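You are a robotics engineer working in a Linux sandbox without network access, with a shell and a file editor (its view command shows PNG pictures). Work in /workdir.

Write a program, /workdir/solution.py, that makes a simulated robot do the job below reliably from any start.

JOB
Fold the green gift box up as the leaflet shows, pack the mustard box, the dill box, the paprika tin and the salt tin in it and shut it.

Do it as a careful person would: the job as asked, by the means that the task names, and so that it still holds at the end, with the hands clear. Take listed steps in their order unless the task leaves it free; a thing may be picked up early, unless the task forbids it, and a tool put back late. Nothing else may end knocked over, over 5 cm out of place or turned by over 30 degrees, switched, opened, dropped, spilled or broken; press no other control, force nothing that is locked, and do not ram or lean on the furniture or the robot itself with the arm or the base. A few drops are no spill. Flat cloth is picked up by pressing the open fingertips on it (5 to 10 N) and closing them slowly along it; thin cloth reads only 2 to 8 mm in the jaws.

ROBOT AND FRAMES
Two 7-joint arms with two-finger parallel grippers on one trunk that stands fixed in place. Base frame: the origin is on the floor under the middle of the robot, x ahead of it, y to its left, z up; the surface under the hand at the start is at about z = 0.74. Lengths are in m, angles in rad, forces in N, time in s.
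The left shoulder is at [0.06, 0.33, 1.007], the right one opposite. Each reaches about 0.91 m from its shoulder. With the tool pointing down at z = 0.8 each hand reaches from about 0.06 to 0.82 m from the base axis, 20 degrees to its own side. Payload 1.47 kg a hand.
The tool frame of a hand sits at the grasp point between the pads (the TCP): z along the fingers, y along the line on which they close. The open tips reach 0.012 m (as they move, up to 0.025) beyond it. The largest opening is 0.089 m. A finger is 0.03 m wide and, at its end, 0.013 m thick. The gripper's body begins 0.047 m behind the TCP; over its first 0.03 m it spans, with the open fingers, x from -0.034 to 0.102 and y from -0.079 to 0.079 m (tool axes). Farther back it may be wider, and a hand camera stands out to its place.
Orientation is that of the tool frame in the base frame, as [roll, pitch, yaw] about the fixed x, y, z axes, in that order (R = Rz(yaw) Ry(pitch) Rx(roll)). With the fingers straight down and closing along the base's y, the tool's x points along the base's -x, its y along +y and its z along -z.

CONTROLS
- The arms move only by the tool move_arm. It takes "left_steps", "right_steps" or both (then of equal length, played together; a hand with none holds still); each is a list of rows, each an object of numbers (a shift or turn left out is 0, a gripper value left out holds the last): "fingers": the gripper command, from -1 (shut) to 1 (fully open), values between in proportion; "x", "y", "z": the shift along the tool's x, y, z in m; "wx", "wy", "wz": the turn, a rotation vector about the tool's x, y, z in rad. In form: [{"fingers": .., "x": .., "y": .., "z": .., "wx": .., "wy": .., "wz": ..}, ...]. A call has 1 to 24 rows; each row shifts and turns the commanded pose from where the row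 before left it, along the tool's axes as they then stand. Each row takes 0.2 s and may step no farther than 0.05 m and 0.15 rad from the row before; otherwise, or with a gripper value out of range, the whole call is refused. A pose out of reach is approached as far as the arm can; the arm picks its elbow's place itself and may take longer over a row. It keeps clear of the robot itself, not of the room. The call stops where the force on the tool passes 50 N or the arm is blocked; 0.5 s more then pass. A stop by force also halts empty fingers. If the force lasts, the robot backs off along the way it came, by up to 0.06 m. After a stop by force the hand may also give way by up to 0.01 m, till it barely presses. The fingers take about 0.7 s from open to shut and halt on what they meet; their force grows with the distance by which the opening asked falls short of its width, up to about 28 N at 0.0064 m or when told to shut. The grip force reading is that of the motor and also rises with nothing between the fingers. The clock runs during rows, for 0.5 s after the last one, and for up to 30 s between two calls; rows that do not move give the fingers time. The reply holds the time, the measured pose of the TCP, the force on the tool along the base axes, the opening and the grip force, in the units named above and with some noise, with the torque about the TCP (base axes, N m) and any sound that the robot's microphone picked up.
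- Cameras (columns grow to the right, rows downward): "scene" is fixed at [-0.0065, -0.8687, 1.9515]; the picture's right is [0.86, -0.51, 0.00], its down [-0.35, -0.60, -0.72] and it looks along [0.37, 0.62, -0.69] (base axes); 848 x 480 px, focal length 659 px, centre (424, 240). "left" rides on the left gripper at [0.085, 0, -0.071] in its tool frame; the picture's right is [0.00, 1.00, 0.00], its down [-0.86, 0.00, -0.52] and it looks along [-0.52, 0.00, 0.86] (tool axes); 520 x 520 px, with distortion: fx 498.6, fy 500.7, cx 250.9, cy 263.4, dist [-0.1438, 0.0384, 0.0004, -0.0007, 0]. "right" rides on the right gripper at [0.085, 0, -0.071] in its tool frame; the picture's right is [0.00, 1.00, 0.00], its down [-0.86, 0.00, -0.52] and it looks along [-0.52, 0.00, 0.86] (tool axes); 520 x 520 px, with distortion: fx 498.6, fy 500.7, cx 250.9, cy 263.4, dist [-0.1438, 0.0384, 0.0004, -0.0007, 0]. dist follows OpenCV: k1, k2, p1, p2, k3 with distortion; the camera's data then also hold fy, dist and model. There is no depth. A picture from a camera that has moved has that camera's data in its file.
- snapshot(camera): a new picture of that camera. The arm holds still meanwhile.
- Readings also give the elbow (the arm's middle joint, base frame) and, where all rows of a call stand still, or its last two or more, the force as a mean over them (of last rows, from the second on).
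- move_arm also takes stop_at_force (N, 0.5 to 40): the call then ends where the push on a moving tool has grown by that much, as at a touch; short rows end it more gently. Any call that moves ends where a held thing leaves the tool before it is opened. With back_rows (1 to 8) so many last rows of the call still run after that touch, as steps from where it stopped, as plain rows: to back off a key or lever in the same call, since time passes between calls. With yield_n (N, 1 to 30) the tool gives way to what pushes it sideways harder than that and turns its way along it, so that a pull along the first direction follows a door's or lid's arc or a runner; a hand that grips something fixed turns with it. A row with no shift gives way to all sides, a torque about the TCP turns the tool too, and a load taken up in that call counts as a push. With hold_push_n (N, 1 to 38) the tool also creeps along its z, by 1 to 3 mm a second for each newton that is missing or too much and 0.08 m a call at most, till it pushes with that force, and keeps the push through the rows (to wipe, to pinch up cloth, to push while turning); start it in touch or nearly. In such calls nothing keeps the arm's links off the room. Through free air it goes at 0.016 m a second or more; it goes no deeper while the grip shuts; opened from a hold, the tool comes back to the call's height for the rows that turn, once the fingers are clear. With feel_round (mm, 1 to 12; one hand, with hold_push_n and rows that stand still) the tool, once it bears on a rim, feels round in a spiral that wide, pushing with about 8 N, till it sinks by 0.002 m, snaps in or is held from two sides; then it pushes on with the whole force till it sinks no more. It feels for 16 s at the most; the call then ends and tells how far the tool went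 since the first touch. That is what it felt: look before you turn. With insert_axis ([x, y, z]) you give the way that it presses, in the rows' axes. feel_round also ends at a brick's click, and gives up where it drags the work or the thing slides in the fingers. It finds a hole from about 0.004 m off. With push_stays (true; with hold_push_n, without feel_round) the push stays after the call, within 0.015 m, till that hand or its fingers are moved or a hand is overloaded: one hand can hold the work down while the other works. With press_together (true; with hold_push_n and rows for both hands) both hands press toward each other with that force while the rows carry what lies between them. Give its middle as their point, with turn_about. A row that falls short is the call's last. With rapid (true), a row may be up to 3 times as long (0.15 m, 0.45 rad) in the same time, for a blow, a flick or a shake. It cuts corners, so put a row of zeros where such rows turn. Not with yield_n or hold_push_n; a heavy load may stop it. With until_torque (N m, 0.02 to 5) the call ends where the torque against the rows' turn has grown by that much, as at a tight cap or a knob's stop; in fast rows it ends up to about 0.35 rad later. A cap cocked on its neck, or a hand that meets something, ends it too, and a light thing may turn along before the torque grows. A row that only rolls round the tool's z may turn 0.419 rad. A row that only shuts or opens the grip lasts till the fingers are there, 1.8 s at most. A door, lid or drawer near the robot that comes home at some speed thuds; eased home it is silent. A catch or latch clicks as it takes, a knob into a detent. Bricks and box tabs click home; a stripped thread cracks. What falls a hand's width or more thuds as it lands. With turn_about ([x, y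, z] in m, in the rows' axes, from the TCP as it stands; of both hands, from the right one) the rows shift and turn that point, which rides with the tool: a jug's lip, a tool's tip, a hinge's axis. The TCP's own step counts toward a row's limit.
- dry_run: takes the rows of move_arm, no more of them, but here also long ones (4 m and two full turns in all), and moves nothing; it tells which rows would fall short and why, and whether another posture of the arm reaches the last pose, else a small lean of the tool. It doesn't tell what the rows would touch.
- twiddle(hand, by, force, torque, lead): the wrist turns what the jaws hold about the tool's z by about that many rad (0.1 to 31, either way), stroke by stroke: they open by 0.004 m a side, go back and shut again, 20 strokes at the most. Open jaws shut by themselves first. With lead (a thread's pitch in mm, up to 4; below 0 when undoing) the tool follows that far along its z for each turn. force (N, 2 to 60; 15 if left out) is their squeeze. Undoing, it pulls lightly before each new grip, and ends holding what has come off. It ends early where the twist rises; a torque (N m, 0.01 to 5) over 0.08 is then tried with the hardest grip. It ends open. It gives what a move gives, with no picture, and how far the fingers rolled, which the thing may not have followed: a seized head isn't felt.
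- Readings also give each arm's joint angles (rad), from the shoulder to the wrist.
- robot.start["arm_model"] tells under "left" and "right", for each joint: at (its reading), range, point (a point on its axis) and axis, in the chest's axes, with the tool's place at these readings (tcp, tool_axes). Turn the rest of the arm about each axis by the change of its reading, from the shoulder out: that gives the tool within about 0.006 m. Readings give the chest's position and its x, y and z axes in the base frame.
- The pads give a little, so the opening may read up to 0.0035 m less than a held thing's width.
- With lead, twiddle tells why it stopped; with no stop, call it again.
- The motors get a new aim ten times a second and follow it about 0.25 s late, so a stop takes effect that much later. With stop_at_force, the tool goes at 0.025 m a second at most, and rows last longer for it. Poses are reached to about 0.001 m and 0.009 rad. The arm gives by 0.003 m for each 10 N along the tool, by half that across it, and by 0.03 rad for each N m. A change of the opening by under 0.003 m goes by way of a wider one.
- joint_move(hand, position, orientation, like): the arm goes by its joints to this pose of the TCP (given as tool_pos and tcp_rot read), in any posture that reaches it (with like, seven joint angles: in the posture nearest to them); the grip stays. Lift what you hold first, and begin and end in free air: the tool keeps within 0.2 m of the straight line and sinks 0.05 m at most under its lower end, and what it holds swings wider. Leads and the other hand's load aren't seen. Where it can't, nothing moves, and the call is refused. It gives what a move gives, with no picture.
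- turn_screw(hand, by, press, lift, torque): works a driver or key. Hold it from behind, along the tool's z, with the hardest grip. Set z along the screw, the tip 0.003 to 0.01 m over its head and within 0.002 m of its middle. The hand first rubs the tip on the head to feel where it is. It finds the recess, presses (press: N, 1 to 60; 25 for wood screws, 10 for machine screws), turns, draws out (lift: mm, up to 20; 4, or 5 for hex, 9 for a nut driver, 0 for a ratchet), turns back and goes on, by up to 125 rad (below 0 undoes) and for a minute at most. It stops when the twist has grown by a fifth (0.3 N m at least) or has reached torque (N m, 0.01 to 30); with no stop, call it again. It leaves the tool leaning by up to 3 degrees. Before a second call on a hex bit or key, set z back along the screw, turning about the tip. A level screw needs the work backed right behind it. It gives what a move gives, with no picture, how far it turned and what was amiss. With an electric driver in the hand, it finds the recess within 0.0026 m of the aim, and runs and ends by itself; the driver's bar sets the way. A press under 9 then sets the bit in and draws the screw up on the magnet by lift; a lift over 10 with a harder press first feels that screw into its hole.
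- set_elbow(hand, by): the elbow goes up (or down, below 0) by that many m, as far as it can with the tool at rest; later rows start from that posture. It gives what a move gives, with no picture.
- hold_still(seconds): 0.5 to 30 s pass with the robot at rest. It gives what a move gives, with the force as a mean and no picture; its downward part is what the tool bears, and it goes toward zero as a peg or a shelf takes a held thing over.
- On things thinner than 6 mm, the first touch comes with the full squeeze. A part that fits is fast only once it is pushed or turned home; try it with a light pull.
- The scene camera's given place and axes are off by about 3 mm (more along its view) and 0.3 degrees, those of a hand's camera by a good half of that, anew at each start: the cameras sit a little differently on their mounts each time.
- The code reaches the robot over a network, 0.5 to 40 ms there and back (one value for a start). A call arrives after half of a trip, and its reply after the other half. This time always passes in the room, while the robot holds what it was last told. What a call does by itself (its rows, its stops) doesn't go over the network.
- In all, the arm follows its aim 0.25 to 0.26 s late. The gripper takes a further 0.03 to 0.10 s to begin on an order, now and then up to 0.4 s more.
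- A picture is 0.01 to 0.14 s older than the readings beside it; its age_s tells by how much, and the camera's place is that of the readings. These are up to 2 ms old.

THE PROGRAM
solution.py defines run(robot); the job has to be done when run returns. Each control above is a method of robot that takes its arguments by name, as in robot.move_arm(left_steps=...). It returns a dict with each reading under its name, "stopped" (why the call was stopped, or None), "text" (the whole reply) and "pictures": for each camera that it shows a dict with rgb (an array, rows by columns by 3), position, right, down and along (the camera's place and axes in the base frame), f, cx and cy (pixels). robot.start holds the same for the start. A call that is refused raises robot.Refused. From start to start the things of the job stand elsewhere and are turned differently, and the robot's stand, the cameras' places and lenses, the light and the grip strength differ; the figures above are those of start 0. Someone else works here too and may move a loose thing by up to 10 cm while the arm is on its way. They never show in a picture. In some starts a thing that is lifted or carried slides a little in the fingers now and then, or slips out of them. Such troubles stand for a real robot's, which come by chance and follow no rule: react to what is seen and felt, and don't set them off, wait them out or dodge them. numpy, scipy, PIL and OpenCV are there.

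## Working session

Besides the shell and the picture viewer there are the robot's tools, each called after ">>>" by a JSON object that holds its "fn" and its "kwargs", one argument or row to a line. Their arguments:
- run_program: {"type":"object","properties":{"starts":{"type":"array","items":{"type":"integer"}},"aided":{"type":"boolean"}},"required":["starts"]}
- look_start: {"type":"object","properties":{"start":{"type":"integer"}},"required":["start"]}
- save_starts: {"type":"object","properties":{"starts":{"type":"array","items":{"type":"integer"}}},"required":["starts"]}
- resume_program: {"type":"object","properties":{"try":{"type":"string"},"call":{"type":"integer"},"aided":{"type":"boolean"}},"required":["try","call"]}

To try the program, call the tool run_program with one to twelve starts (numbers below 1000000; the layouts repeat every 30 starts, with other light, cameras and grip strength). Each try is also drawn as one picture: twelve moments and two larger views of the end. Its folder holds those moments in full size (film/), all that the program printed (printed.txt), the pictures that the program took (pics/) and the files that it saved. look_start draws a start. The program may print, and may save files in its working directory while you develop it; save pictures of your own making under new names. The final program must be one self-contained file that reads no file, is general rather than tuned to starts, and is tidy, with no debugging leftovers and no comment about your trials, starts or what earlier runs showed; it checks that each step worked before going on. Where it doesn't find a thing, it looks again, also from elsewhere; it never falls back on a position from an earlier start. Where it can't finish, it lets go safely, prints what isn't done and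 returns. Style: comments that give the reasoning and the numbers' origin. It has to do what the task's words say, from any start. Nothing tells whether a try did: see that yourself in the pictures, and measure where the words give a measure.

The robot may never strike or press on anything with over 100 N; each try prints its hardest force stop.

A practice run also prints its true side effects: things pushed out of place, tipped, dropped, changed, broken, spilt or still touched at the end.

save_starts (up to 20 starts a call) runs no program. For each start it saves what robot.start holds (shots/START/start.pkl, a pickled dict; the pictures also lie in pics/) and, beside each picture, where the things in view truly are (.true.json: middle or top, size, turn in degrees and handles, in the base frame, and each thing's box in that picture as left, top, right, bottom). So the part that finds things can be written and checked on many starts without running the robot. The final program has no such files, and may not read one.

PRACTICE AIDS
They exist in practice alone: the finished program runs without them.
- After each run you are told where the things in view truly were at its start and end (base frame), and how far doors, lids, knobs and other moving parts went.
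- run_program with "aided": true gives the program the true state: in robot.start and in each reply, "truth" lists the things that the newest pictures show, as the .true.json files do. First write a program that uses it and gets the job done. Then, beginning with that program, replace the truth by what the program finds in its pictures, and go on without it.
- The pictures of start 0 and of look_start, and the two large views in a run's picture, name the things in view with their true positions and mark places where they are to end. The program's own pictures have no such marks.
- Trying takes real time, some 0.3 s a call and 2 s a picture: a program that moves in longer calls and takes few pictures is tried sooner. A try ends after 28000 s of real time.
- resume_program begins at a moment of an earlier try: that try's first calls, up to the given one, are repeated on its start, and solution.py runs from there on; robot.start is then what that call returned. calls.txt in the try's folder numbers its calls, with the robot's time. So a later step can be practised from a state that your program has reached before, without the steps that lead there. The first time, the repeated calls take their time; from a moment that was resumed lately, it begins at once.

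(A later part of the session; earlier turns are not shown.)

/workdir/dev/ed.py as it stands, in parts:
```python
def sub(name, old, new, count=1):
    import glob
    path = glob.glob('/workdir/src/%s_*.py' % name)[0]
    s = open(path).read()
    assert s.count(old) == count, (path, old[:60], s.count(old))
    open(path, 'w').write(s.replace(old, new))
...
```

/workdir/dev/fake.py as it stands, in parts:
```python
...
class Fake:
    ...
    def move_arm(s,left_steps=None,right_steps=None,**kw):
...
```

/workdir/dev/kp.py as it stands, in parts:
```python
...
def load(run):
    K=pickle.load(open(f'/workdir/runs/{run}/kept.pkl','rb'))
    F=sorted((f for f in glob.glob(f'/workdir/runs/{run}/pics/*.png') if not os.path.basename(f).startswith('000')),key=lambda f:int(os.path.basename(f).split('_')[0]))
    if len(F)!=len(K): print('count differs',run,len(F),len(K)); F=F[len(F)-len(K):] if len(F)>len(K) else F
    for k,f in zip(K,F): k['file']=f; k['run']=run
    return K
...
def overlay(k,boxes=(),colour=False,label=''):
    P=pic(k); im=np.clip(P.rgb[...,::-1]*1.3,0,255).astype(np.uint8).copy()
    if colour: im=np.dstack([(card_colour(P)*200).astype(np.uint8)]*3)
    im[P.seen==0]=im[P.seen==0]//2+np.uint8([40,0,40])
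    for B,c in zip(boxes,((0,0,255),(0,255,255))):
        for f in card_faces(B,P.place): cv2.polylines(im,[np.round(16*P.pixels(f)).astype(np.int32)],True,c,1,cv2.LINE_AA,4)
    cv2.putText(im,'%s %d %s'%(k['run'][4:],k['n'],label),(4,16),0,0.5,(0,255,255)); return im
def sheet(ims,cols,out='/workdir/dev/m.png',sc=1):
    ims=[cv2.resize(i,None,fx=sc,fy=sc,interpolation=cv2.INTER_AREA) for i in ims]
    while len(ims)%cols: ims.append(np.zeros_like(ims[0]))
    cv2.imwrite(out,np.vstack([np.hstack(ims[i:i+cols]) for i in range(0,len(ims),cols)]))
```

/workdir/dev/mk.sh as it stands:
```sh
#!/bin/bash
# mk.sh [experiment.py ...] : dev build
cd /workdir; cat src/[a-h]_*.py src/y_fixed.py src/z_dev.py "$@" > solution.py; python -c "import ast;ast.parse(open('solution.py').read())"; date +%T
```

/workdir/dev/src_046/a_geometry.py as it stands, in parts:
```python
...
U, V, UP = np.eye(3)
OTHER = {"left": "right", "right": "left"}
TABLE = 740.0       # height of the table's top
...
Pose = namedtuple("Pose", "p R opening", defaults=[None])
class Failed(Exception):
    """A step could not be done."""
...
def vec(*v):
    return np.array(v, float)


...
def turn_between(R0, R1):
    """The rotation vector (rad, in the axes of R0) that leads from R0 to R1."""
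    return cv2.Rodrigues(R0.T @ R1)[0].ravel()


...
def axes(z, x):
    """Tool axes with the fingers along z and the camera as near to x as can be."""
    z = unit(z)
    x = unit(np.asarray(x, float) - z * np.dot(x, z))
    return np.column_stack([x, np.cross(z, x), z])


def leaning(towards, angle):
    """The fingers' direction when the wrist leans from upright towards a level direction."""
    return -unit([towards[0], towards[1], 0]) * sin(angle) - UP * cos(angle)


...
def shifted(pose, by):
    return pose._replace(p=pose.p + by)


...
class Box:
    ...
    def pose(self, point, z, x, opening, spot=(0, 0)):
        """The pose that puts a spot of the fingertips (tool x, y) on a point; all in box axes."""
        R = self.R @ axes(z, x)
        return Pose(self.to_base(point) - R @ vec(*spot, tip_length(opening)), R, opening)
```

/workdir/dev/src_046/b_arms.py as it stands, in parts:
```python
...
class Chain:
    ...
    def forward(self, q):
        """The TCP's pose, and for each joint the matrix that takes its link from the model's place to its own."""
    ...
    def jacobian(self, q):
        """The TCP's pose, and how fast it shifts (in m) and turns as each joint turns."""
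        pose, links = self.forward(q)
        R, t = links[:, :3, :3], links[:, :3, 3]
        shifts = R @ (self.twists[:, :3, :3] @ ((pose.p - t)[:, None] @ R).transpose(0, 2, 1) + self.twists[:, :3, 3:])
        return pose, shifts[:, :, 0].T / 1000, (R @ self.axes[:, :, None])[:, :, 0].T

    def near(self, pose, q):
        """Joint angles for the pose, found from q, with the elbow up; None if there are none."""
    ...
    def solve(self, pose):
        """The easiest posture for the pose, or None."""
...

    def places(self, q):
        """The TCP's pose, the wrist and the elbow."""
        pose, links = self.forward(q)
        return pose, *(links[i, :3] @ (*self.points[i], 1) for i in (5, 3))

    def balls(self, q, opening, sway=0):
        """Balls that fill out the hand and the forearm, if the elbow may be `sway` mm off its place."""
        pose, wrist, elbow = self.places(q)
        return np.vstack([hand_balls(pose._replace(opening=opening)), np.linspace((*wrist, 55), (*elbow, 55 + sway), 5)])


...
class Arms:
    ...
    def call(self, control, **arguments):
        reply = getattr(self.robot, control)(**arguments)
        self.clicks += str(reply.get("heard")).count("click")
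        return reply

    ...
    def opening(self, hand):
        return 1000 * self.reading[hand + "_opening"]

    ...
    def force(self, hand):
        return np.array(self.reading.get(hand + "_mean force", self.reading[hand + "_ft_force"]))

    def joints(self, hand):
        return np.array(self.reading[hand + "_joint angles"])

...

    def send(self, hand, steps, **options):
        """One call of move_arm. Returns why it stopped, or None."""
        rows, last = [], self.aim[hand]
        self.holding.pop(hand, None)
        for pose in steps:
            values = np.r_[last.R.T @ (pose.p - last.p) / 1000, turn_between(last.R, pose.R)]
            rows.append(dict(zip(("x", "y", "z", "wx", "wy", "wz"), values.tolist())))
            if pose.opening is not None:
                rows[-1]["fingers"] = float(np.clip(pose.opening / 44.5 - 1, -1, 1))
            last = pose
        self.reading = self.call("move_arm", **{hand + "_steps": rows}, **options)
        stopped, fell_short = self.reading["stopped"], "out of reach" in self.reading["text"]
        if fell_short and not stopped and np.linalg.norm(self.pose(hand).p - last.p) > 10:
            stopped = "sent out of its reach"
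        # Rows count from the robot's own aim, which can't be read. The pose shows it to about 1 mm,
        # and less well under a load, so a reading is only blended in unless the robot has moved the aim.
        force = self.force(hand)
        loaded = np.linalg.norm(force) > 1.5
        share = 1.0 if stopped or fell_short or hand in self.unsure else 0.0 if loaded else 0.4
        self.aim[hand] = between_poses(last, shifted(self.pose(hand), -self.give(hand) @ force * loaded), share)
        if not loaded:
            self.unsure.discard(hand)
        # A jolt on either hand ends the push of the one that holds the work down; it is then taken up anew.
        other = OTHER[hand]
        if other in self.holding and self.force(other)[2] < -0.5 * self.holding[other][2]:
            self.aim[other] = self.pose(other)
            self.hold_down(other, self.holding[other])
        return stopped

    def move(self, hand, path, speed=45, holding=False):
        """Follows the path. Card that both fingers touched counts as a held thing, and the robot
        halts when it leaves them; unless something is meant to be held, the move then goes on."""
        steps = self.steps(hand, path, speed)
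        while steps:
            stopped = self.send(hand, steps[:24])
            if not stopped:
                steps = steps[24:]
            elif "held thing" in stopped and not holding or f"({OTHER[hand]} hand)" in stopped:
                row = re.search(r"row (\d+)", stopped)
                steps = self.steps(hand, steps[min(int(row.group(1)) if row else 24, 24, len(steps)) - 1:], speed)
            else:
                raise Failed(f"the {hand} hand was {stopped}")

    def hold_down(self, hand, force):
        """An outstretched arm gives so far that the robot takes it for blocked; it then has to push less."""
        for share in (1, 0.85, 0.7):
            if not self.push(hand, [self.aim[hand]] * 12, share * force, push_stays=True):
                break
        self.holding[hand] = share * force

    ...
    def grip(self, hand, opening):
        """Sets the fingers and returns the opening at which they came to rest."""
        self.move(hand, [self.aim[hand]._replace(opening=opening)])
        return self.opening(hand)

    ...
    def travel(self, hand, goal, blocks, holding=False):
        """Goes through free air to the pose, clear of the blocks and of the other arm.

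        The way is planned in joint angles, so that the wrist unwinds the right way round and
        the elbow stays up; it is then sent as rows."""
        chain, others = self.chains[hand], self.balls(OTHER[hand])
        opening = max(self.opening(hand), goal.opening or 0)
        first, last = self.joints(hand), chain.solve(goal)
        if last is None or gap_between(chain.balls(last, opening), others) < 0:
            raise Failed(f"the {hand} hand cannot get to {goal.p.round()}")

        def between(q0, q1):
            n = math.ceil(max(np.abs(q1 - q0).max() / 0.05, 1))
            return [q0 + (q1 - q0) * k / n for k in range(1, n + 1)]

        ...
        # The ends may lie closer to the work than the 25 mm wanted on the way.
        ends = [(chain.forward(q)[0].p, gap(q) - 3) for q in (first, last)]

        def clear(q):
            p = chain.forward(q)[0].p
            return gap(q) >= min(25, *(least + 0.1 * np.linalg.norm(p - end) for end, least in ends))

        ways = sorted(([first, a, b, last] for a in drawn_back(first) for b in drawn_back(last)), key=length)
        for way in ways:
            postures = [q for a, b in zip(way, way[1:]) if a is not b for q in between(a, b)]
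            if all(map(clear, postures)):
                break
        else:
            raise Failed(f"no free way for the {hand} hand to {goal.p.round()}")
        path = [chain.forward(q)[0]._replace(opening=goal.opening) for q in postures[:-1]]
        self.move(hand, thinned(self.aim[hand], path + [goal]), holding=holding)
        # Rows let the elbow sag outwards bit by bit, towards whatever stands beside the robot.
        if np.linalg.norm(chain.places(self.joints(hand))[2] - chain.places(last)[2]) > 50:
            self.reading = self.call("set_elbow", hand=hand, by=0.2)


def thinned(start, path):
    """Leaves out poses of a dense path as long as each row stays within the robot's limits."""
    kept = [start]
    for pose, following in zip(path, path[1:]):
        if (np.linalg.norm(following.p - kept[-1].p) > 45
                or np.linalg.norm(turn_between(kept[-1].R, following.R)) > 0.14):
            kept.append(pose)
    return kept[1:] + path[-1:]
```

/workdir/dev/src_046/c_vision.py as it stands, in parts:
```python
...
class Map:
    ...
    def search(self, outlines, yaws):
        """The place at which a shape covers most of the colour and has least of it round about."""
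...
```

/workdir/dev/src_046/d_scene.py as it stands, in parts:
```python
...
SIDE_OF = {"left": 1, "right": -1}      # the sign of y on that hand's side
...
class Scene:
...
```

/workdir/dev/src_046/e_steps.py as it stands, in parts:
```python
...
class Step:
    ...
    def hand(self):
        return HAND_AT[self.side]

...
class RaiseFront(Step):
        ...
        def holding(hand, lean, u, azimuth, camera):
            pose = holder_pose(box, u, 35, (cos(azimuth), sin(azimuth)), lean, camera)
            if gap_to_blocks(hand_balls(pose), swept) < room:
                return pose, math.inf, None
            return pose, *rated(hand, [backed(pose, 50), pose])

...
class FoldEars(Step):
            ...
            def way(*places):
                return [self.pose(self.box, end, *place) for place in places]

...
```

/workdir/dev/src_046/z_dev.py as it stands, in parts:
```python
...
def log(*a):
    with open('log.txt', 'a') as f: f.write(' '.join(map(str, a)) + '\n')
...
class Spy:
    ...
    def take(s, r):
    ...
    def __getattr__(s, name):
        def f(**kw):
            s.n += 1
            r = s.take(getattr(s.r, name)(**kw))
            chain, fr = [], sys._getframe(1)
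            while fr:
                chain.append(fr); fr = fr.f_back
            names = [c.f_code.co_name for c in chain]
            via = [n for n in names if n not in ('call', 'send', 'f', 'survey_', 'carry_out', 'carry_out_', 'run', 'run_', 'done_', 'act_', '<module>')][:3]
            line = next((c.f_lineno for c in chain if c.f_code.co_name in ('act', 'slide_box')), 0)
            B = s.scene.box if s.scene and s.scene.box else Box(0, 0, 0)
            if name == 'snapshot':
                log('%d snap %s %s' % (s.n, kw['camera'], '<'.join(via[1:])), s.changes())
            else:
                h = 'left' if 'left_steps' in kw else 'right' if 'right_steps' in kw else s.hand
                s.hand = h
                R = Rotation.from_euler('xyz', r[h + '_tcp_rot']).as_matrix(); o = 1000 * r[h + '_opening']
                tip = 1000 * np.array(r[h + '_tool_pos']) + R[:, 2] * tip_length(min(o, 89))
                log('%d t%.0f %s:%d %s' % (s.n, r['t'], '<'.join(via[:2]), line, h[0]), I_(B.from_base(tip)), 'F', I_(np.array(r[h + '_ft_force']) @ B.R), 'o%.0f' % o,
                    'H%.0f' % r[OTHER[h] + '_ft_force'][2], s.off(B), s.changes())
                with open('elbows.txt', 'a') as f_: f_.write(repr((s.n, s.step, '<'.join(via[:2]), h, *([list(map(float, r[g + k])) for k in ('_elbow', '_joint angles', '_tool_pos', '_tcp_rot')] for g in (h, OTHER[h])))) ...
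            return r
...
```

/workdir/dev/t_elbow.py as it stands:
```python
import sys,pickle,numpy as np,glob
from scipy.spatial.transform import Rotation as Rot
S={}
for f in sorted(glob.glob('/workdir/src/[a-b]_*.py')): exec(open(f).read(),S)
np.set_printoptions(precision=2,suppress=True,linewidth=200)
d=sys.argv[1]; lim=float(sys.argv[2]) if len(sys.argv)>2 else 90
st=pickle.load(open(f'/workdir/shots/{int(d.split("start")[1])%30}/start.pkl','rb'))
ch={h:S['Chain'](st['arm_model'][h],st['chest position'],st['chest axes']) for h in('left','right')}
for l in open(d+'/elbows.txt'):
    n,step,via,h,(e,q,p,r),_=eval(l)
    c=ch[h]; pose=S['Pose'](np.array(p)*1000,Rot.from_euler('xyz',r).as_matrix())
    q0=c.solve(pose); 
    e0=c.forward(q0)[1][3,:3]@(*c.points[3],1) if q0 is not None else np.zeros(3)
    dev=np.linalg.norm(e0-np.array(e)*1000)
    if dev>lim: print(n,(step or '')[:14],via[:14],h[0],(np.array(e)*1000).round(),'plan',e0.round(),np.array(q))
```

```bash
cd /workdir; grep -h "out of reach" runs/046*/log.txt | sort | uniq -c; for s in 26 28; do python dev/t_elbow.py runs/046_start$s 0 | awk '{ if ($0 ~ /travel</ ) {print prev; print} prev=$0}' | cut -c1-135 | head -16; done; python dev/t_elbow.py runs/046_start26 0 | awk '$1>=108 && $1<=135' | cut -c1-135
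```

```text
     69    TEXT left hand out of reach, approached as far as the arm can: row 1
     33    TEXT right hand out of reach, approached as far as the arm can: row 1
5  move<travel r [ -43. -391. 1276.] plan [ -24. -301. 1291.] [ 0.31 -0.56 -0.5   2.28 -0.27  1.38 -0.07]
6  travel<park r [ -37. -364. 1286.] plan [ -24. -301. 1291.] [ 0.13 -0.52 -0.37  2.28 -0.19  1.35 -0.15]
11  move<travel l [   4.  419. 1287.] plan [ -22.  365. 1291.] [ 0.83 -0.52 -0.38  2.42 -0.33  0.68  0.25]
12  travel<go l [ -17.  379. 1289.] plan [ -22.  364. 1291.] [ 0.52 -0.48 -0.11  2.43 -0.09  0.65  0.07]
14  move<travel l [ -41.  371. 1283.] plan [ -24.  301. 1291.] [ 0.18 -0.53 -0.4   2.28 -0.2   1.36 -0.13]
15  travel<park l [ -34.  337. 1291.] plan [ -23.  302. 1291.] [-0.07 -0.49 -0.21  2.28 -0.1   1.35 -0.23]
22 raise the fron move<travel r [ -38. -359. 1286.] plan [ -23. -301. 1292.] [ 0.12 -0.51 -0.36  2.28 -0.17  1.35 -0.17]
23 raise the fron travel<park r [ -30. -321. 1292.] plan [ -22. -302. 1292.] [-0.17 -0.48 -0.13  2.28 -0.06  1.34 -0.28]
77 lift the back  move<travel r [ -38. -363. 1285.] plan [ -22. -302. 1292.] [ 0.14 -0.51 -0.38  2.28 -0.18  1.35 -0.15]
78 lift the back  travel<park r [ -25. -321. 1293.] plan [ -21. -302. 1292.] [-0.17 -0.47 -0.12  2.28 -0.06  1.33 -0.28]
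79 lift the back  move<travel l [-136.  270. 1224.] plan [-121.  386. 1237.] [-0.23 -0.93  0.33  2.48  0.45  1.06 -0.37]
80 lift the back  travel<go l [-127.  361. 1236.] plan [-121.  385. 1237.] [ 0.2  -0.87  0.07  2.5   0.09  0.97 -0.07]
100 crease the bac move<travel l [-223.  341. 1087.] plan [-104.  129. 1154.] [-0.04 -1.46 -0.47  2.93  0.3   0.99 -0.54]
101 crease the bac travel<go l [-138.  160. 1148.] plan [-105.  130. 1153.] [-0.72 -1.25 -0.08  2.86  0.9   1.4  -1.06]
103 fold in the le move<travel l [  38.  142. 1236.] plan [ 127.  281. 1293.] [-1.17 -0.65  1.68  2.21  0.79  1.01  0.05]
104 fold in the le travel<go l [ 106.  250. 1290.] plan [ 127.  281. 1293.] [-1.63 -0.17  2.24  2.26  0.19  0.79  0.47]
5  move<travel r [ -43. -395. 1281.] plan [ -22. -301. 1292.] [ 0.33 -0.56 -0.52  2.27 -0.27  1.38 -0.06]
6  travel<park r [ -42. -367. 1288.] plan [ -23. -301. 1291.] [ 0.16 -0.52 -0.39  2.28 -0.19  1.36 -0.14]
12  move<travel l [ -45.  386. 1280.] plan [ -26.  302. 1291.] [ 0.28 -0.56 -0.47  2.29 -0.25  1.36 -0.07]
13  travel<park l [ -42.  361. 1284.] plan [ -26.  302. 1291.] [ 0.12 -0.52 -0.35  2.29 -0.18  1.35 -0.14]
54 lift the back  move<travel l [ -68.  439. 1254.] plan [ -91.  363. 1262.] [ 0.61 -0.76 -0.3   2.49 -0.36  0.87  0.29]
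55 lift the back  travel<go l [ -77.  412. 1258.] plan [ -90.  363. 1262.] [ 0.48 -0.74 -0.2   2.49 -0.24  0.84  0.19]
57 lift the back  move<travel l [ -42.  388. 1280.] plan [ -24.  302. 1291.] [ 0.29 -0.55 -0.48  2.28 -0.25  1.37 -0.08]
58 lift the back  travel<park l [ -38.  360. 1287.] plan [ -24.  302. 1291.] [ 0.12 -0.52 -0.35  2.28 -0.18  1.35 -0.15]
77 lift the back  move<travel l [ -89.  294. 1260.] plan [ -78.  366. 1268.] [-0.13 -0.71  0.28  2.4   0.32  0.91 -0.26]
78 lift the back  travel<go l [ -85.  334. 1267.] plan [ -78.  366. 1268.] [ 0.09 -0.68  0.13  2.4   0.14  0.88 -0.12]
98 crease the bac move<travel l [-191.  354. 1162.] plan [-142.  215. 1193.] [ 0.03 -1.18 -0.36  2.87  0.48  0.78 -0.62]
99 crease the bac travel<go l [-165.  266. 1189.] plan [-141.  215. 1194.] [-0.3  -1.09 -0.14  2.83  0.82  0.97 -0.88]
108 fold in the le move<travel l [  70.  480. 1266.] plan [ -13.  362. 1294.] [-1.73  0.65  2.45  2.07 -0.63  1.1   0.46]
109 fold in the le travel<go l [   4.  398. 1297.] plan [ -13.  362. 1294.] [-2.4   0.47  2.89  2.1  -0.18  0.96  0.14]
111 fold in the le move<travel l [ -46.  444. 1259.] plan [ -25.  301. 1291.] [-2.54  0.68  2.44  2.26 -0.42  1.45  0.08]
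112 fold in the le travel<park l [ -40.  358. 1285.] plan [ -24.  301. 1291.] [-3.04  0.52  2.8   2.28 -0.17  1.36 -0.17]
108 fold in the le move<slide_box l [ 102.  346. 1303.] plan [  87.  315. 1303.] [-1.7   0.13  2.16  2.71 -0.22  0.52 -1.45]
109 fold in the le move<grip l [ 102.  346. 1303.] plan [  87.  315. 1303.] [-1.7   0.13  2.16  2.71 -0.22  0.52 -1.45]
110 fold in the le move<withdraw l [  77.  418. 1290.] plan [  33.  344. 1303.] [-1.83  0.4   2.31  2.64 -0.4   0.82 -1.29]
111 fold in the le move<travel l [  27.  510. 1242.] plan [ -69.  400. 1266.] [-1.87  0.82  2.68  2.23 -0.55  1.17  0.44]
112 fold in the le travel<go l [ -17.  472. 1255.] plan [ -69.  400. 1266.] [-2.18  0.74  2.85  2.25 -0.33  1.08  0.26]
114 fold in the le move<travel l [ -44.  469. 1252.] plan [ -26.  300. 1291.] [-2.44  0.74  2.39  2.26 -0.48  1.48  0.15]
115 fold in the le travel<park l [ -39.  360. 1286.] plan [ -25.  301. 1291.] [-3.04  0.52  2.79  2.29 -0.17  1.35 -0.16]
116 fold in the le move<travel r [ 173. -248. 1265.] plan [ 134. -218. 1273.] [ 0.44  0.35  0.57  2.18 -0.86  0.55  1.42]
117 fold in the le travel<go r [ 151. -228. 1273.] plan [ 134. -218. 1273.] [ 0.75  0.3   0.24  2.2  -0.69  0.47  1.31]
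119 fold in the le move<reach r [ 172. -199. 1248.] plan [ 159. -191. 1251.] [ 0.79  0.45  0.17  2.14 -0.81  0.4   1.4 ]
120 fold in the le push<hold_down r [ 174. -198. 1251.] plan [ 161. -191. 1250.] [ 0.8   0.45  0.14  2.15 -0.85  0.36  1.44]
121 fold in the le move<travel l [ 109.  608. 1105.] plan [ 236.  425. 1227.] [-1.56  1.16  1.16  2.05 -0.3   1.48 -2.13]
122 fold in the le travel<go l [ 234.  435. 1224.] plan [ 237.  425. 1226.] [-0.55  0.56  0.05  2.03  0.46  1.55 -2.85]
123 fold in the le move<reach l [ 233.  425. 1230.] plan [ 238.  414. 1230.] [-0.49  0.55  0.05  2.15  0.5   1.45 -2.87]
124 fold in the le move<act l [ 260.  405. 1210.] plan [ 270.  380. 1212.] [-0.39  0.64  0.17  2.    0.62  1.41 -2.71]
125 fold in the le move<act l [ 260.  398. 1220.] plan [ 264.  373. 1219.] [-0.38  0.61  0.18  2.07  0.64  1.38 -2.73]
126 fold in the le wait<act l [ 257.  399. 1217.] plan [ 264.  373. 1219.] [-0.38  0.61  0.18  2.07  0.64  1.38 -2.73]
127 fold in the le move<act l [ 268.  413. 1206.] plan [ 274.  390. 1205.] [-0.42  0.67  0.16  1.94  0.59  1.45 -2.72]
128 fold in the le move<act l [ 251.  406. 1222.] plan [ 256.  385. 1224.] [-0.4   0.58  0.13  2.1   0.61  1.4  -2.78]
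129 fold in the le move<act l [ 253.  403. 1225.] plan [ 258.  384. 1222.] [-0.4   0.59  0.14  2.09  0.62  1.4  -2.77]
130 fold in the le move<act l [ 256.  427. 1208.] plan [ 262.  416. 1208.] [-0.48  0.65  0.09  1.88  0.52  1.57 -2.76]
131 fold in the le move<act l [ 344.  377. 1085.] plan [ 346.  354. 1084.] [-0.2   1.14  0.21  1.1   0.65  1.62 -2.37]
132 fold in the le move<act l [ 299.  391. 1172.] plan [ 303.  360. 1176.] [-0.29  0.8   0.21  1.71  0.66  1.44 -2.57]
133 fold in the le move<act l [ 297.  387. 1179.] plan [ 301.  352. 1180.] [-0.28  0.78  0.23  1.76  0.68  1.41 -2.57]
134 fold in the le wait<act l [ 297.  387. 1179.] plan [ 301.  352. 1180.] [-0.28  0.78  0.23  1.76  0.68  1.41 -2.57]
135 fold in the le move<act l [ 304.  399. 1165.] plan [ 310.  370. 1164.] [-0.32  0.85  0.2   1.63  0.63  1.49 -2.56]
```

```bash
cd /workdir; cat > dev/x_jm.py <<'EOF'
def experiment(spy):
    scene = Scene(spy); a = scene.arms; r = spy.r
    def jm(hand, pose, q=None):
        q = a.chains[hand].solve(pose) if q is None else q
        t = a.reading['t']; q0 = a.joints(hand)
        try:
            a.reading = r.joint_move(hand=hand, position=(pose.p / 1000).tolist(), orientation=Rotation.from_matrix(pose.R).as_euler('xyz').tolist(), like=q.tolist())
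        except r.Refused as e:
            print('refused', e); return
        a.aim[hand] = pose
        with np.printoptions(precision=2):
            print(hand, 'dt %.1f' % (a.reading['t'] - t), 'dq %.2f' % np.abs(q - q0).max(), 'err', a.pose(hand).p - pose.p, np.degrees(turn_between(pose.R, a.pose(hand).R)), 'q-like', a.joints(hand) - q, 'H', a.force(OTHER[hand])[2], a.reading['stopped'],
              [l for l in a.reading['text'].split('\n') if not re.match(r'(t|chest \w+|(left|right)_[a-z_ ]+):', l) and l.strip()])
    for h in OTHER: jm(h, Pose(vec(380, 440 * SIDE_OF[h], 1040), axes(-UP, U)))
    p = Pose(vec(480, -60, TABLE + 27), axes(-UP, U), 0)
    a.grip('right', 0); jm('right', shifted(p, 60 * UP)); a.move('right', [p]); a.hold_down('right', -22 * UP)
    g = Pose(vec(400, 400, 850), axes(leaning((0.26, 0.97), 62), UP))
    jm('left', g); jm('left', shifted(g, 20 * UP)); jm('left', shifted(g, 80 * UP))
    pk = Pose(vec(380, 440, 1040), axes(-UP, U)); jm('left', pk)
    q = a.joints('left'); qf = a.chains['left'].near(pk, q) * [1, -1, 1, 1, 1, 1, 1] + vec(-2.6, 0, 2.6, 0, 0, 0, 0)
    jm('left', pk, qf); jm('left', g); jm('left', pk)
    jm('left', Pose(vec(420, 200, 1080), axes(-UP, -V))); jm('left', Pose(vec(420, 200, 1080), axes(-UP, V))); jm('left', Pose(vec(420, 200, 1080), axes(-UP, -U+.3*V)));  jm('left', Pose(vec(420, 200, 1080), axes(-UP, -U-.3*V)))
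    a.move('right', [shifted(p, 60 * UP)])
EOF
dev/mk.sh dev/x_jm.py
```

```text
00:00:03
```

>>> {"fn": "run_program", "kwargs": {
  "starts": [28]
}}

```text
start 28: the program crashed; ended at 40 s after 15 calls; force stops 0; side effects: gift box right inner is still touched; picture: runs/047_start28/film.png
truly, at the start (base frame, m): green gift box middle [0.493, 0.157, 0.741], turned -104.0 degrees; mustard box middle [0.676, -0.317, 0.753], turned -136.0 degrees; green gift box inside top [0.497, 0.156, 0.743], turned -104.0 degrees; dill box middle [0.535, -0.338, 0.753], turned -136.0 degrees; paprika tin middle [0.585, -0.396, 0.753], turned -145.0 degrees; salt tin middle [0.626, -0.259, 0.753], turned -145.0 degrees; green gift box right front ear middle [0.382, 0.061, 0.741], turned to -0.0 degrees (shut 90.0, open 0.0); green gift box right outer wall middle [0.463, 0.032, 0.741], turned to -0.0 degrees (shut 90.0, open 0.0); green gift box right wall top middle [0.455, -0.001, 0.741], turned to 0.0 degrees (shut 90.0, open 0.0); green gift box right inner wall middle [0.447, -0.033, 0.741], turned to 0.0 degrees (shut 90.0, open 0.0); green gift box front wall middle [0.409, 0.178, 0.741], turned to 0.0 degrees (shut 90.0, open 0.0); green gift box right back ear middle [0.548, 0.021, 0.741], turned to 0.0 degrees (shut 90.0, open 0.0); green gift box back wall middle [0.578, 0.137, 0.741], turned to -0.0 degrees (shut 90.0, open 0.0); green gift box left front ear middle [0.438, 0.294, 0.741], turned to -0.0 degrees (shut 90.0, open 0.0); green gift box right lid wing middle [0.636, 0.01, 0.741], turned to 0.0 degrees (shut 90.0, open 0.0); green gift box left outer wall middle [0.523, 0.283, 0.741], turned to -0.0 degrees (shut 90.0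, open 0.0)
truly, at the end (base frame, m): green gift box middle [0.493, 0.157, 0.742], turned -104.0 degrees; mustard box middle [0.676, -0.317, 0.753], turned -136.0 degrees; green gift box inside top [0.497, 0.156, 0.743], turned -104.0 degrees; dill box middle [0.535, -0.338, 0.753], turned -136.0 degrees; paprika tin middle [0.585, -0.396, 0.753], turned -145.0 degrees; salt tin middle [0.626, -0.259, 0.753], turned -145.0 degrees; green gift box right inner wall middle [0.447, -0.033, 0.741], turned to 0.1 degrees (shut 90.0, open 0.0); green gift box right wall top middle [0.455, -0.001, 0.742], turned to -0.1 degrees (shut 90.0, open 0.0); green gift box right outer wall middle [0.463, 0.032, 0.742], turned to -0.0 degrees (shut 90.0, open 0.0); green gift box right back ear middle [0.548, 0.021, 0.742], turned to -0.0 degrees (shut 90.0, open 0.0); green gift box right front ear middle [0.381, 0.061, 0.742], turned to -0.0 degrees (shut 90.0, open 0.0); green gift box right lid wing middle [0.635, 0.01, 0.742], turned to -0.0 degrees (shut 90.0, open 0.0); green gift box back wall middle [0.578, 0.137, 0.741], turned to 0.0 degrees (shut 90.0, open 0.0); green gift box front wall middle [0.409, 0.178, 0.742], turned to -0.0 degrees (shut 90.0, open 0.0); green gift box lid middle [0.661, 0.117, 0.741], turned to 0.0 degrees (shut 90.0, open 0.0); seasoning tray middle [0.606, -0.328, 0.746], turned -139.0 degrees
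truly, parts that move: green gift box right front ear turns from 90 (shut) to 0 (open) degrees: -0 at the start, -0 to -0 on the way, -0 at the end; green gift box right outer wall turns from 90 (shut) to 0 (open) degrees: -0 at the start, -0.1 to -0 on the way, -0 at the end; green gift box right wall top turns from 90 (shut) to 0 (open) degrees: 0 at the start, -0.1 to 0 on the way, -0.1 at the end; green gift box right inner wall turns from 90 (shut) to 0 (open) degrees: 0 at the start, 0 to 0.1 on the way, 0.1 at the end; green gift box front wall turns from 90 (shut) to 0 (open) degrees: 0 at the start, 0 to 0 on the way, -0 at the end; green gift box right back ear turns from 90 (shut) to 0 (open) degrees: 0 at the start, 0 to 0 on the way, -0 at the end; green gift box back wall turns from 90 (shut) to 0 (open) degrees: -0 at the start, -0 to -0 on the way, 0 at the end; green gift box left front ear turns from 90 (shut) to 0 (open) degrees: -0 at the start, -0 to -0 on the way, 0 at the end
 0.   0.  ] q-like [-0.03  0.    0.03 -0.   -0.01 -0.    0.  ] H 0.4 None []
left dt 3.4 dq 2.40 err [-0.3  0.4 -0.1] [-0.05 -0.12  0.2 ] q-like [-0.02 -0.    0.02  0.   -0.01 -0.01  0.  ] H 22.7 None []
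left dt 0.8 dq 0.04 err [-0.5 -0.3  0.4] [ 0.02 -0.18  0.04] q-like [-0.02 -0.    0.02  0.   -0.01 -0.01  0.01] H 22.7 None []
left dt 1.1 dq 0.13 err [-0.1 -0.1  0.5] [-0.08 -0.29  0.09] q-like [-0.02 -0.    0.02  0.   -0.   -0.01  0.  ] H 21.9 None []
left dt 3.3 dq 2.31 err [-0.6  0.1 -0.1] [-0.21 -0.17  0.11] q-like [ 0.01  0.   -0.01 -0.   -0.    0.    0.  ] H 22.0 None []
left dt 3.9 dq 2.61 err [-0.4  0.   0.5] [ 0.09 -0.06  0.11] q-like [ 0.1   0.08  0.04 -0.01 -0.26  0.04  0.26] H 23.1 None []
left dt 3.7 dq 2.67 err [-0.3  0.6  0.4] [-0.04 -0.01  0.04] q-like [-0.03  0.    0.03 -0.   -0.01 -0.    0.01] H 21.1 None []
left dt 3.4 dq 2.40 err [-0.1  0.  -0.1] [ 0.26 -0.   -0.23] q-like [ 0.01 -0.   -0.    0.   -0.01 -0.    0.01] H 22.4 None []
left dt 1.8 dq 0.90 err [-0.6 -0.3  0.3] [ 0.09 -0.11  0.18] q-like [-0.01 -0.    0.01  0.   -0.   -0.   -0.  ] H 22.7 None []
left dt 4.3 dq 3.14 err [-0.6 -0.1  0.5] [0.03 0.11 0.1 ] q-like [-0.04 -0.    0.03 -0.    0.01  0.   -0.01] H 22.0 None []
Traceback (most recent call last):
  File "solution.py", line 2050, in run
    try: (experiment if 'experiment' in globals() else _run)(spy)
         ~~~~~~~~~~~~~~~~~~~~~~~~~~~~~~~~~~~~~~~~~~~~~~~~~~~^^^^^
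  File "solution.py", line 2082, in experiment
    jm('left', Pose(vec(420, 200, 1080), axes(-UP, -V))); jm('left', Pose(vec(420, 200, 1080), axes(-UP, V))); jm('left', Pose(vec(420, 200, 1080), axes(-UP, -U+.3*V)));  jm('left', Pose(vec(420, 200, 1080), axes(-UP, -U-.3*V)))
                                                                                                               ~~^^^^^^^^^^^^^^^^^^^^^^^^^^^^^^^^^^^^^^^^^^^^^^^^^^^^^^^
  File "solution.py", line 2067, in jm
    a.reading = r.joint_move(hand=hand, position=(pose.p / 1000).tolist(), orientation=Rotation.from_matrix(pose.R).as_euler('xyz').tolist(), like=q.tolist())
                                                                                                                                                   ^^^^^^^^
AttributeError: 'NoneType' object has no attribute 'tolist'
```

```bash
cd /workdir/dev; python - <<'EOF'
from ed import *
between('b','''    def send(self, hand, steps, **options):''','''        stopped, fell_short =''','''    def send(self, hand, steps, **options):
        """One call of move_arm. Returns why it stopped, or None."""
        rows, last = [], self.aim[hand]
        for pose in steps:
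            values = np.r_[last.R.T @ (pose.p - last.p) / 1000, turn_between(last.R, pose.R)]
            rows.append(dict(zip(("x", "y", "z", "wx", "wy", "wz"), values.tolist())))
            if pose.opening is not None:
                rows[-1]["fingers"] = float(np.clip(pose.opening / 44.5 - 1, -1, 1))
            last = pose
        self.reading = self.call("move_arm", **{hand + "_steps": rows}, **options)
        return self.take_note(hand, last)

    def take_note(self, hand, last):
        """Takes in the reply to a move that was to end at this pose. Returns why it stopped, or None."""
        self.holding.pop(hand, None)
''')
between('b','''    def move(self, hand, path, speed=45, holding=False):''','''    def hold_down(self, hand, force):''','''    @staticmethod
    def bear(hand, stopped, holding=False):
        """A move goes on after a jolt on the other hand. The robot also halts when card that both
        fingers touched leaves them; that only matters if something is meant to be held."""
        if not ("held thing" in stopped and not holding or f"({OTHER[hand]} hand)" in stopped):
            raise Failed(f"the {hand} hand was {stopped}")

    def move(self, hand, path, speed=45, holding=False):
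        steps = self.steps(hand, path, speed)
        while steps:
            if stopped := self.send(hand, steps[:24]):
                self.bear(hand, stopped, holding)
                row = re.search(r"row (\\d+)", stopped)
                steps = self.steps(hand, steps[min(int(row.group(1)) if row else 24, 24, len(steps)) - 1:], speed)
            else:
                steps = steps[24:]

    def swing(self, hand, pose, q):
        """Goes to the pose by the joints, and ends in that posture; false if the robot will not."""
        angles = Rotation.from_matrix(pose.R).as_euler("xyz")
        for _ in range(3):
            try:
                self.reading = self.call("joint_move", hand=hand, position=(pose.p / 1000).tolist(),
                                         orientation=angles.tolist(), like=q.tolist())
            except self.robot.Refused:
                return False
            if not (stopped := self.take_note(hand, pose)):
                return True
            self.bear(hand, stopped)
        raise Failed(f"the {hand} hand was {stopped}")

''')
sub('b','''        The way is planned in joint angles, so that the wrist unwinds the right way round and
        the elbow stays up; it is then sent as rows."""''','''        The way is planned in joint angles, so that the wrist unwinds the right way round and the
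        elbow stays up: long rows would let it sag outwards, into whatever stands beside the robot.
        A load does go by rows, which are gentler and end as soon as it slips."""''',1)
between('b','''        for way in ways:
            postures =''','''def thinned(start, path):''','''        for way in ways:
            legs = [between(a, b) for a, b in zip(way, way[1:]) if a is not b]
            if all(map(clear, itertools.chain(*legs))):
                break
        else:
            raise Failed(f"no free way for the {hand} hand to {goal.p.round()}")
        for leg in legs:
            path = [chain.forward(q)[0] for q in leg]
            if leg is legs[-1]:
                path[-1] = goal._replace(opening=None)
            if holding or not self.swing(hand, path[-1], leg[-1]):
                self.move(hand, thinned(self.aim[hand], path), holding=holding)
        if not holding and goal.opening is not None and abs(goal.opening - self.opening(hand)) > 1.5:
            self.grip(hand, goal.opening)


''')
sub('b','''    def places(self, q):
        """The TCP's pose, the wrist and the elbow."""
        pose, links = self.forward(q)
        return pose, *(links[i, :3] @ (*self.points[i], 1) for i in (5, 3))

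''','',1)
sub('b','''        pose, wrist, elbow = self.places(q)
''','''        pose, links = self.forward(q)
        elbow, wrist = (links[i, :3] @ (*self.points[i], 1) for i in (3, 5))
''',1)
s=open('../src/z_dev.py').read()
s=s.replace("h = 'left' if 'left_steps' in kw else","h = kw['hand'] if 'hand' in kw else 'left' if 'left_steps' in kw else")
s=s.replace("""            r = s.take(getattr(s.r, name)(**kw))
""","""            try: r = s.take(getattr(s.r, name)(**kw))
            except s.Refused as e:
                s.n -= 1; log('FAILED refused', name, str(e)[:200]); raise
            if name == 'joint_move' and np.abs(np.array(r[kw['hand'] + '_joint angles']) - kw['like']).max() > 0.3: log('FAILED posture', r[kw['hand'] + '_joint angles'], np.round(kw['like'], 2).tolist())
""")
open('../src/z_dev.py','w').write(s)
s=open('fake.py').read()
s+='''    def joint_move(s,hand,position,orientation,like):
        q0=np.array(s.r[hand+'_joint angles']); s.r['t']+=0.7+1.15*np.abs(q0-like).max()
        s.r[hand+'_tool_pos']=np.array(position); s.r[hand+'_tcp_rot']=np.array(orientation); s.r[hand+'_joint angles']=np.array(like); s.r[hand+'_ft_force']=[0,0,0.]
        return dict(s.r,stopped=None,text='')
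'''
open('fake.py','w').write(s)
EOF
cd ..; sed -n '/def take_note/,/def bear/p' src/b_arms.py; dev/mk.sh; SMOKE=1 OMP_NUM_THREADS=1 python dev/plan.py 28 2>&1 | cut -c1-600
```

```text
    def take_note(self, hand, last):
        """Takes in the reply to a move that was to end at this pose. Returns why it stopped, or None."""
        self.holding.pop(hand, None)
        stopped, fell_short = self.reading["stopped"], "out of reach" in self.reading["text"]
        if fell_short and not stopped and np.linalg.norm(self.pose(hand).p - last.p) > 10:
            stopped = "sent out of its reach"
        # Rows count from the robot's own aim, which can't be read. The pose shows it to about 1 mm,
        # and less well under a load, so a reading is only blended in unless the robot has moved the aim.
        force = self.force(hand)
        loaded = np.linalg.norm(force) > 1.5
        share = 1.0 if stopped or fell_short or hand in self.unsure else 0.0 if loaded else 0.4
        self.aim[hand] = between_poses(last, shifted(self.pose(hand), -self.give(hand) @ force * loaded), share)
        if not loaded:
            self.unsure.discard(hand)
        # A jolt on either hand ends the push of the one that holds the work down; it is then taken up anew.
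        other = OTHER[hand]
        if other in self.holding and self.force(other)[2] < -0.5 * self.holding[other][2]:
            self.aim[other] = self.pose(other)
            self.hold_down(other, self.holding[other])
        return stopped

    @staticmethod
    def bear(hand, stopped, holding=False):
00:04:49
  J7 left t184 [-0.5  0.5  0.   2.3  0.8  1.4 -2.9]
28 t717 cpu38 l a25>-40 c1 H(34,25) az60 l40 c1[9s] LiftBa-1@95,140,-0[5s] FoldEa-1@95,140,-105[5s] FoldEa+1@95,140,-75[5s] m18[0s] d0[0s] p18[1s] s18[1s] BendLi+1@95,140,-90[0s] shut0 
```

```bash
cd /workdir; cat dev/kp.py | head -40; for s in 15 17; do grep "PACKED\|FAILED\|SABOT" runs/042_start$s/log.txt | cut -c1-100| head -12; grep "snap.*find_spices\|snap.*look_at" runs/042_start$s/log.txt | tail -14 | cut -c1-80; done
```

```text
# kept pictures of a run, with the truth
import sys,os,glob,json,pickle,time,cv2,numpy as np
np.set_printoptions(precision=1,suppress=True,linewidth=170)
S={}
for f in sorted(glob.glob('/workdir/src/[a-f]_*.py')): exec(compile(open(f).read(),f,'exec'),S)
globals().update(S)
NAMES = {'front wall': 'front', 'back wall': 'back', 'lid': 'lid', 'tuck flap': 'tuck'}
for s_, n_ in ((-1, 'left'), (1, 'right')):
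    for a_, b_ in (('front ear', 'front ear'), ('back ear', 'back ear'), ('lid wing', 'wing'), ('outer wall', 'outer'), ('wall top', 'strip'), ('inner wall', 'inner')):
        NAMES[n_ + ' ' + a_] = (b_, s_)
SHORT = {v: ''.join(w[0] for w in k.split()) for k, v in NAMES.items()}
def load(run):
    K=pickle.load(open(f'/workdir/runs/{run}/kept.pkl','rb'))
    F=sorted((f for f in glob.glob(f'/workdir/runs/{run}/pics/*.png') if not os.path.basename(f).startswith('000')),key=lambda f:int(os.path.basename(f).split('_')[0]))
    if len(F)!=len(K): print('count differs',run,len(F),len(K)); F=F[len(F)-len(K):] if len(F)>len(K) else F
    for k,f in zip(K,F): k['file']=f; k['run']=run
    return K
def data_of(k):
    d=json.load(open(k['file'][:-3]+'json')); d['rgb']=cv2.imread(k['file'])[...,::-1].copy(); return d
def pic(k): return Picture(data_of(k),k['balls'],k['state']['shifts'][k['camera']])
def believed(k): return Box(*k['state']['box'])
def truth(k):
    b=k['truth']['green gift box']; B=believed(k)
    return Box(1000*b['centre'][0],1000*b['centre'][1],B.yaw+wrap(b['yaw']-B.yaw),{**B.folds,**{NAMES[n]:t['now'] for n,t in k['truth'].items() if n in NAMES and 'now' in t}})
def err(B,T): return np.r_[T.from_base(B.origin)[:2],wrap(B.yaw-T.yaw)]
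def overlay(k,boxes=(),colour=False,label=''):
    P=pic(k); im=np.clip(P.rgb[...,::-1]*1.3,0,255).astype(np.uint8).copy()
    if colour: im=np.dstack([(card_colour(P)*200).astype(np.uint8)]*3)
    im[P.seen==0]=im[P.seen==0]//2+np.uint8([40,0,40])
    for B,c in zip(boxes,((0,0,255),(0,255,255))):
        for f in card_faces(B,P.place): cv2.polylines(im,[np.round(16*P.pixels(f)).astype(np.int32)],True,c,1,cv2.LINE_AA,4)
    cv2.putText(im,'%s %d %s'%(k['run'][4:],k['n'],label),(4,16),0,0.5,(0,255,255)); return im
def sheet(ims,cols,out='/workdir/dev/m.png',sc=1):
    ims=[cv2.resize(i,None,fx=sc,fy=sc,interpolation=cv2.INTER_AREA) for i in ims]
    while len(ims)%cols: ims.append(np.zeros_like(ims[0]))
    cv2.imwrite(out,np.vstack([np.hstack(ims[i:i+cols]) for i in range(0,len(ims),cols)]))
PACKED mustard box True True -33,6,12,-180,0
SABOTAGE ('fall', 105, 0, 35, 0)
FAILED sabotage
PACKED dill box False False 144,8,9,40,0
PACKED dill box False False 144,7,9,40,0
PACKED dill box True True 32,0,12,0,0
PACKED paprika tin True True 35,1,30,-1,0
SABOTAGE ('fall', 133, 0, 0, 0)
FAILED sabotage
PACKED salt tin False False 208,6,9,145,180
PACKED salt tin False False 207,5,9,145,180
FAILED the salt tin is not to be seen
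339 snap left picture_<look_at 
342 snap right picture_<look_at 
344 snap right picture_<look_at 
346 snap right picture_<look_at 
348 snap right picture_<look_at 
350 snap right picture_<look_at 
353 snap left picture_<look_at 
356 snap right picture_<look_at 
358 snap right picture_<look_at 
360 snap right picture_<look_at 
362 snap right picture_<look_at 
364 snap right picture_<look_at 
367 snap left picture_<look_at 
370 snap right picture_<look_at 
FAILED the front wall's edge has slipped off the fingers
SABOTAGE ('fall', 168, 0, 60, 0)
FAILED sabotage
PACKED mustard box False False 140,11,21,-109,90
PACKED mustard box False False 140,14,21,-109,90
FAILED the mustard box is not to be seen
PACKED mustard box False False 140,11,21,-109,90
PACKED mustard box False False 139,14,21,-109,90
FAILED the mustard box is not to be seen
PACKED mustard box False False 140,11,21,-109,90
PACKED mustard box False False 140,13,21,-109,90
FAILED the mustard box is not to be seen
308 snap left picture_<look_at 
311 snap right picture_<look_at 
313 snap right picture_<look_at 
315 snap right picture_<look_at 
317 snap right picture_<look_at 
319 snap right picture_<look_at 
322 snap left picture_<look_at 
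325 snap right picture_<look_at 
327 snap right picture_<look_at 
329 snap right picture_<look_at 
331 snap right picture_<look_at 
333 snap right picture_<look_at 
336 snap left picture_<look_at 
339 snap right picture_<look_at 
```

```bash
cd /workdir/dev; cat > /tmp/a.py <<'EOF'
import sys; sys.path.insert(0,'/workdir/dev')
from kp import *
ims=[]
for run,name in (('042_start15','salt tin'),('042_start17','mustard box')):
    K=load(run); ks=[k for k in K if 'find_spices' in k['via'] and k['step'] and name in k['step']]
    print([(k['n']) for k in ks][:8])
    ks=[k for k in ks if k['truth'][name].get('tilt',0)>45]
    ims+=[overlay(k) for k in ks[:2]]
sheet(ims,4,sc=0.8)
EOF
python /tmp/a.py
```

```text
[316, 318, 320, 322, 325, 330, 332, 334]
[285, 287, 289, 291, 294, 299, 301, 303]
```

View /workdir/dev/m.png

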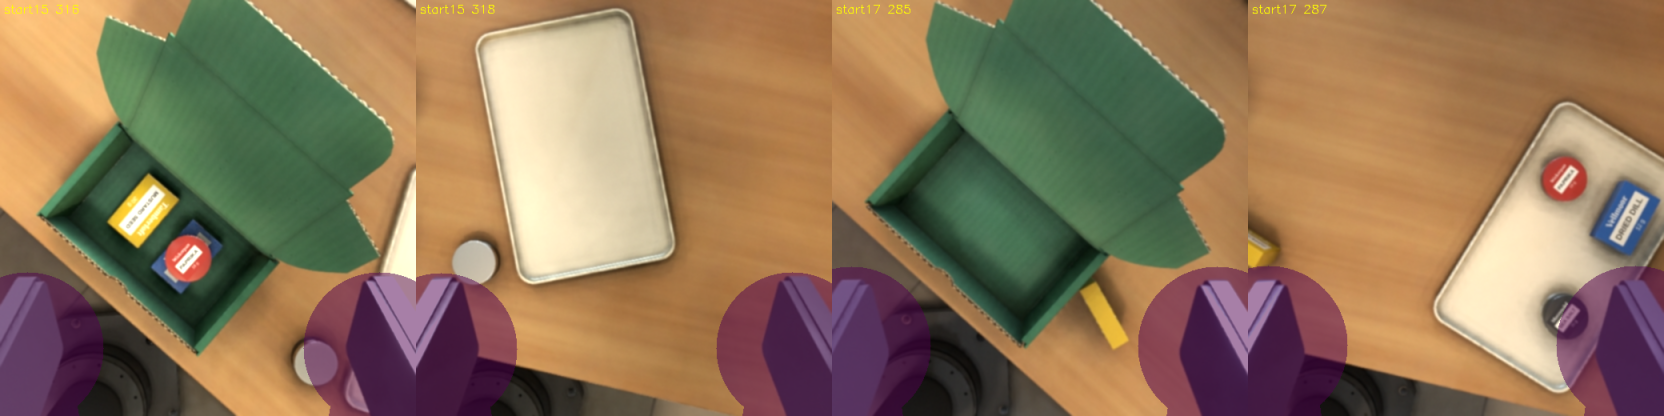

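```bash
cd /workdir; grep -v "^   TEXT" runs/046_start19/log.txt | cut -c1-130 | grep -B7 -A3 "not in the fingers"; echo; grep -v "^   TEXT" runs/046_start13/log.txt | cut -c1-150 | grep -B3 -A1 "VISION-ERR";  grep -v "^   TEXT" runs/046_start26/log.txt | cut -c1-150 | grep -B2 -A1 "VISION-ERR"; echo; grep -v "^   TEXT" runs/046_start24/log.txt | cut -c1-150 | grep -B4 -A4 "limit at 50"
```

```text
STEP pack the salt tin call 327 cpu53
328 t669 move<travel:1620 r 459,-21,79 F 0,0,-1 o64 H-0 box 0,0,1,0 
329 snap right picture_<take 
330 t670 move<take:1620 r 457,-26,44 F 0,0,-1 o64 H0 box 0,0,1,0 s@437,-2,13/0
331 t674 touch<take:1620 r 457,-31,25 F 1,-1,2 o64 H-0 box 0,0,1,0 s@428,12,13/0
332 t674 move<take:1620 r 457,-29,27 F 0,0,-1 o64 H0 box 0,0,1,0 
333 t675 move<grip:1620 r 457,-30,25 F -1,0,2 o37 H0 box 0,0,1,0 s@433,11,13/0
FAILED the salt tin is not in the fingers
334 t676 move<grip:0 r 457,-30,27 F -1,0,1 o62 H-0 box 0,0,1,0 s@430,10,13/0
335 t678 move<withdraw:0 r 462,-10,126 F -1,0,0 o62 H0 box 0,0,1,0 
336 t682 move<travel:0 r 8,39,414 F 1,0,0 o89 H-0 box 0,0,1,0 

351 t746 move<travel:0 r 159,-70,377 F -1,0,0 o89 H-0 box 0,1,-1,0 
352 snap right picture_<look_at 
SURVEY 489,139,-91 box 1,-7,0,0 llw=103(103) rlw=107(104) tf=58(61) l=10(6) cpu0.9
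VISION-ERR None {}
STEP shut the lid call 352 cpu49
152 snap right picture_<look_at 
SURVEY 431,241,-75 box 1,-2,0,0 l=-55(-40) cpu0.5
VISION-ERR None {'lid': -39.5}
153 t332 move<travel:1365 r 645,-222,288 F 0,-1,0 o89 H0 box 1,-2,0,0 

219 t475 move<follow:1459 l -77,-22,55 F -1,1,2 o63 H22 box -1,-1,0,0 lwt=78 liw=9
220 t477 move<follow:1459 l -78,-21,39 F 0,1,2 o51 H23 box -1,-1,0,0 lbe=90 lwt=99 liw=15
221 t478 move<follow:1459 l -82,-22,28 F 3,1,1 o40 H22 box -1,-1,0,0 liw=38
222 t483 wait<roll:1459 l -83,-22,28 F 3,0,1 o40 H22 box -1,-1,0,0 
   STOP stopped in row 4 (right hand): the force on the tool passed its limit at 50 N (the readings are from
223 t485 move<follow:1459 l -91,-22,24 F 0,-1,0 o23 H1 box -2,-1,0,0 lwt=97 liw=64
224 t488 push<hold_down:1459 r 38,-3,8 F 1,-2,22 o0 H-0 box -2,-1,0,0 lwt=96
225 t488 move<follow:1459 l -91,-22,24 F 1,-2,3 o23 H23 box -2,-1,0,0 
226 t490 move<follow:1465 l -94,-23,30 F 2,1,-5 o16 H22 box -3,-1,0,1 lwt=79 liw=90
```

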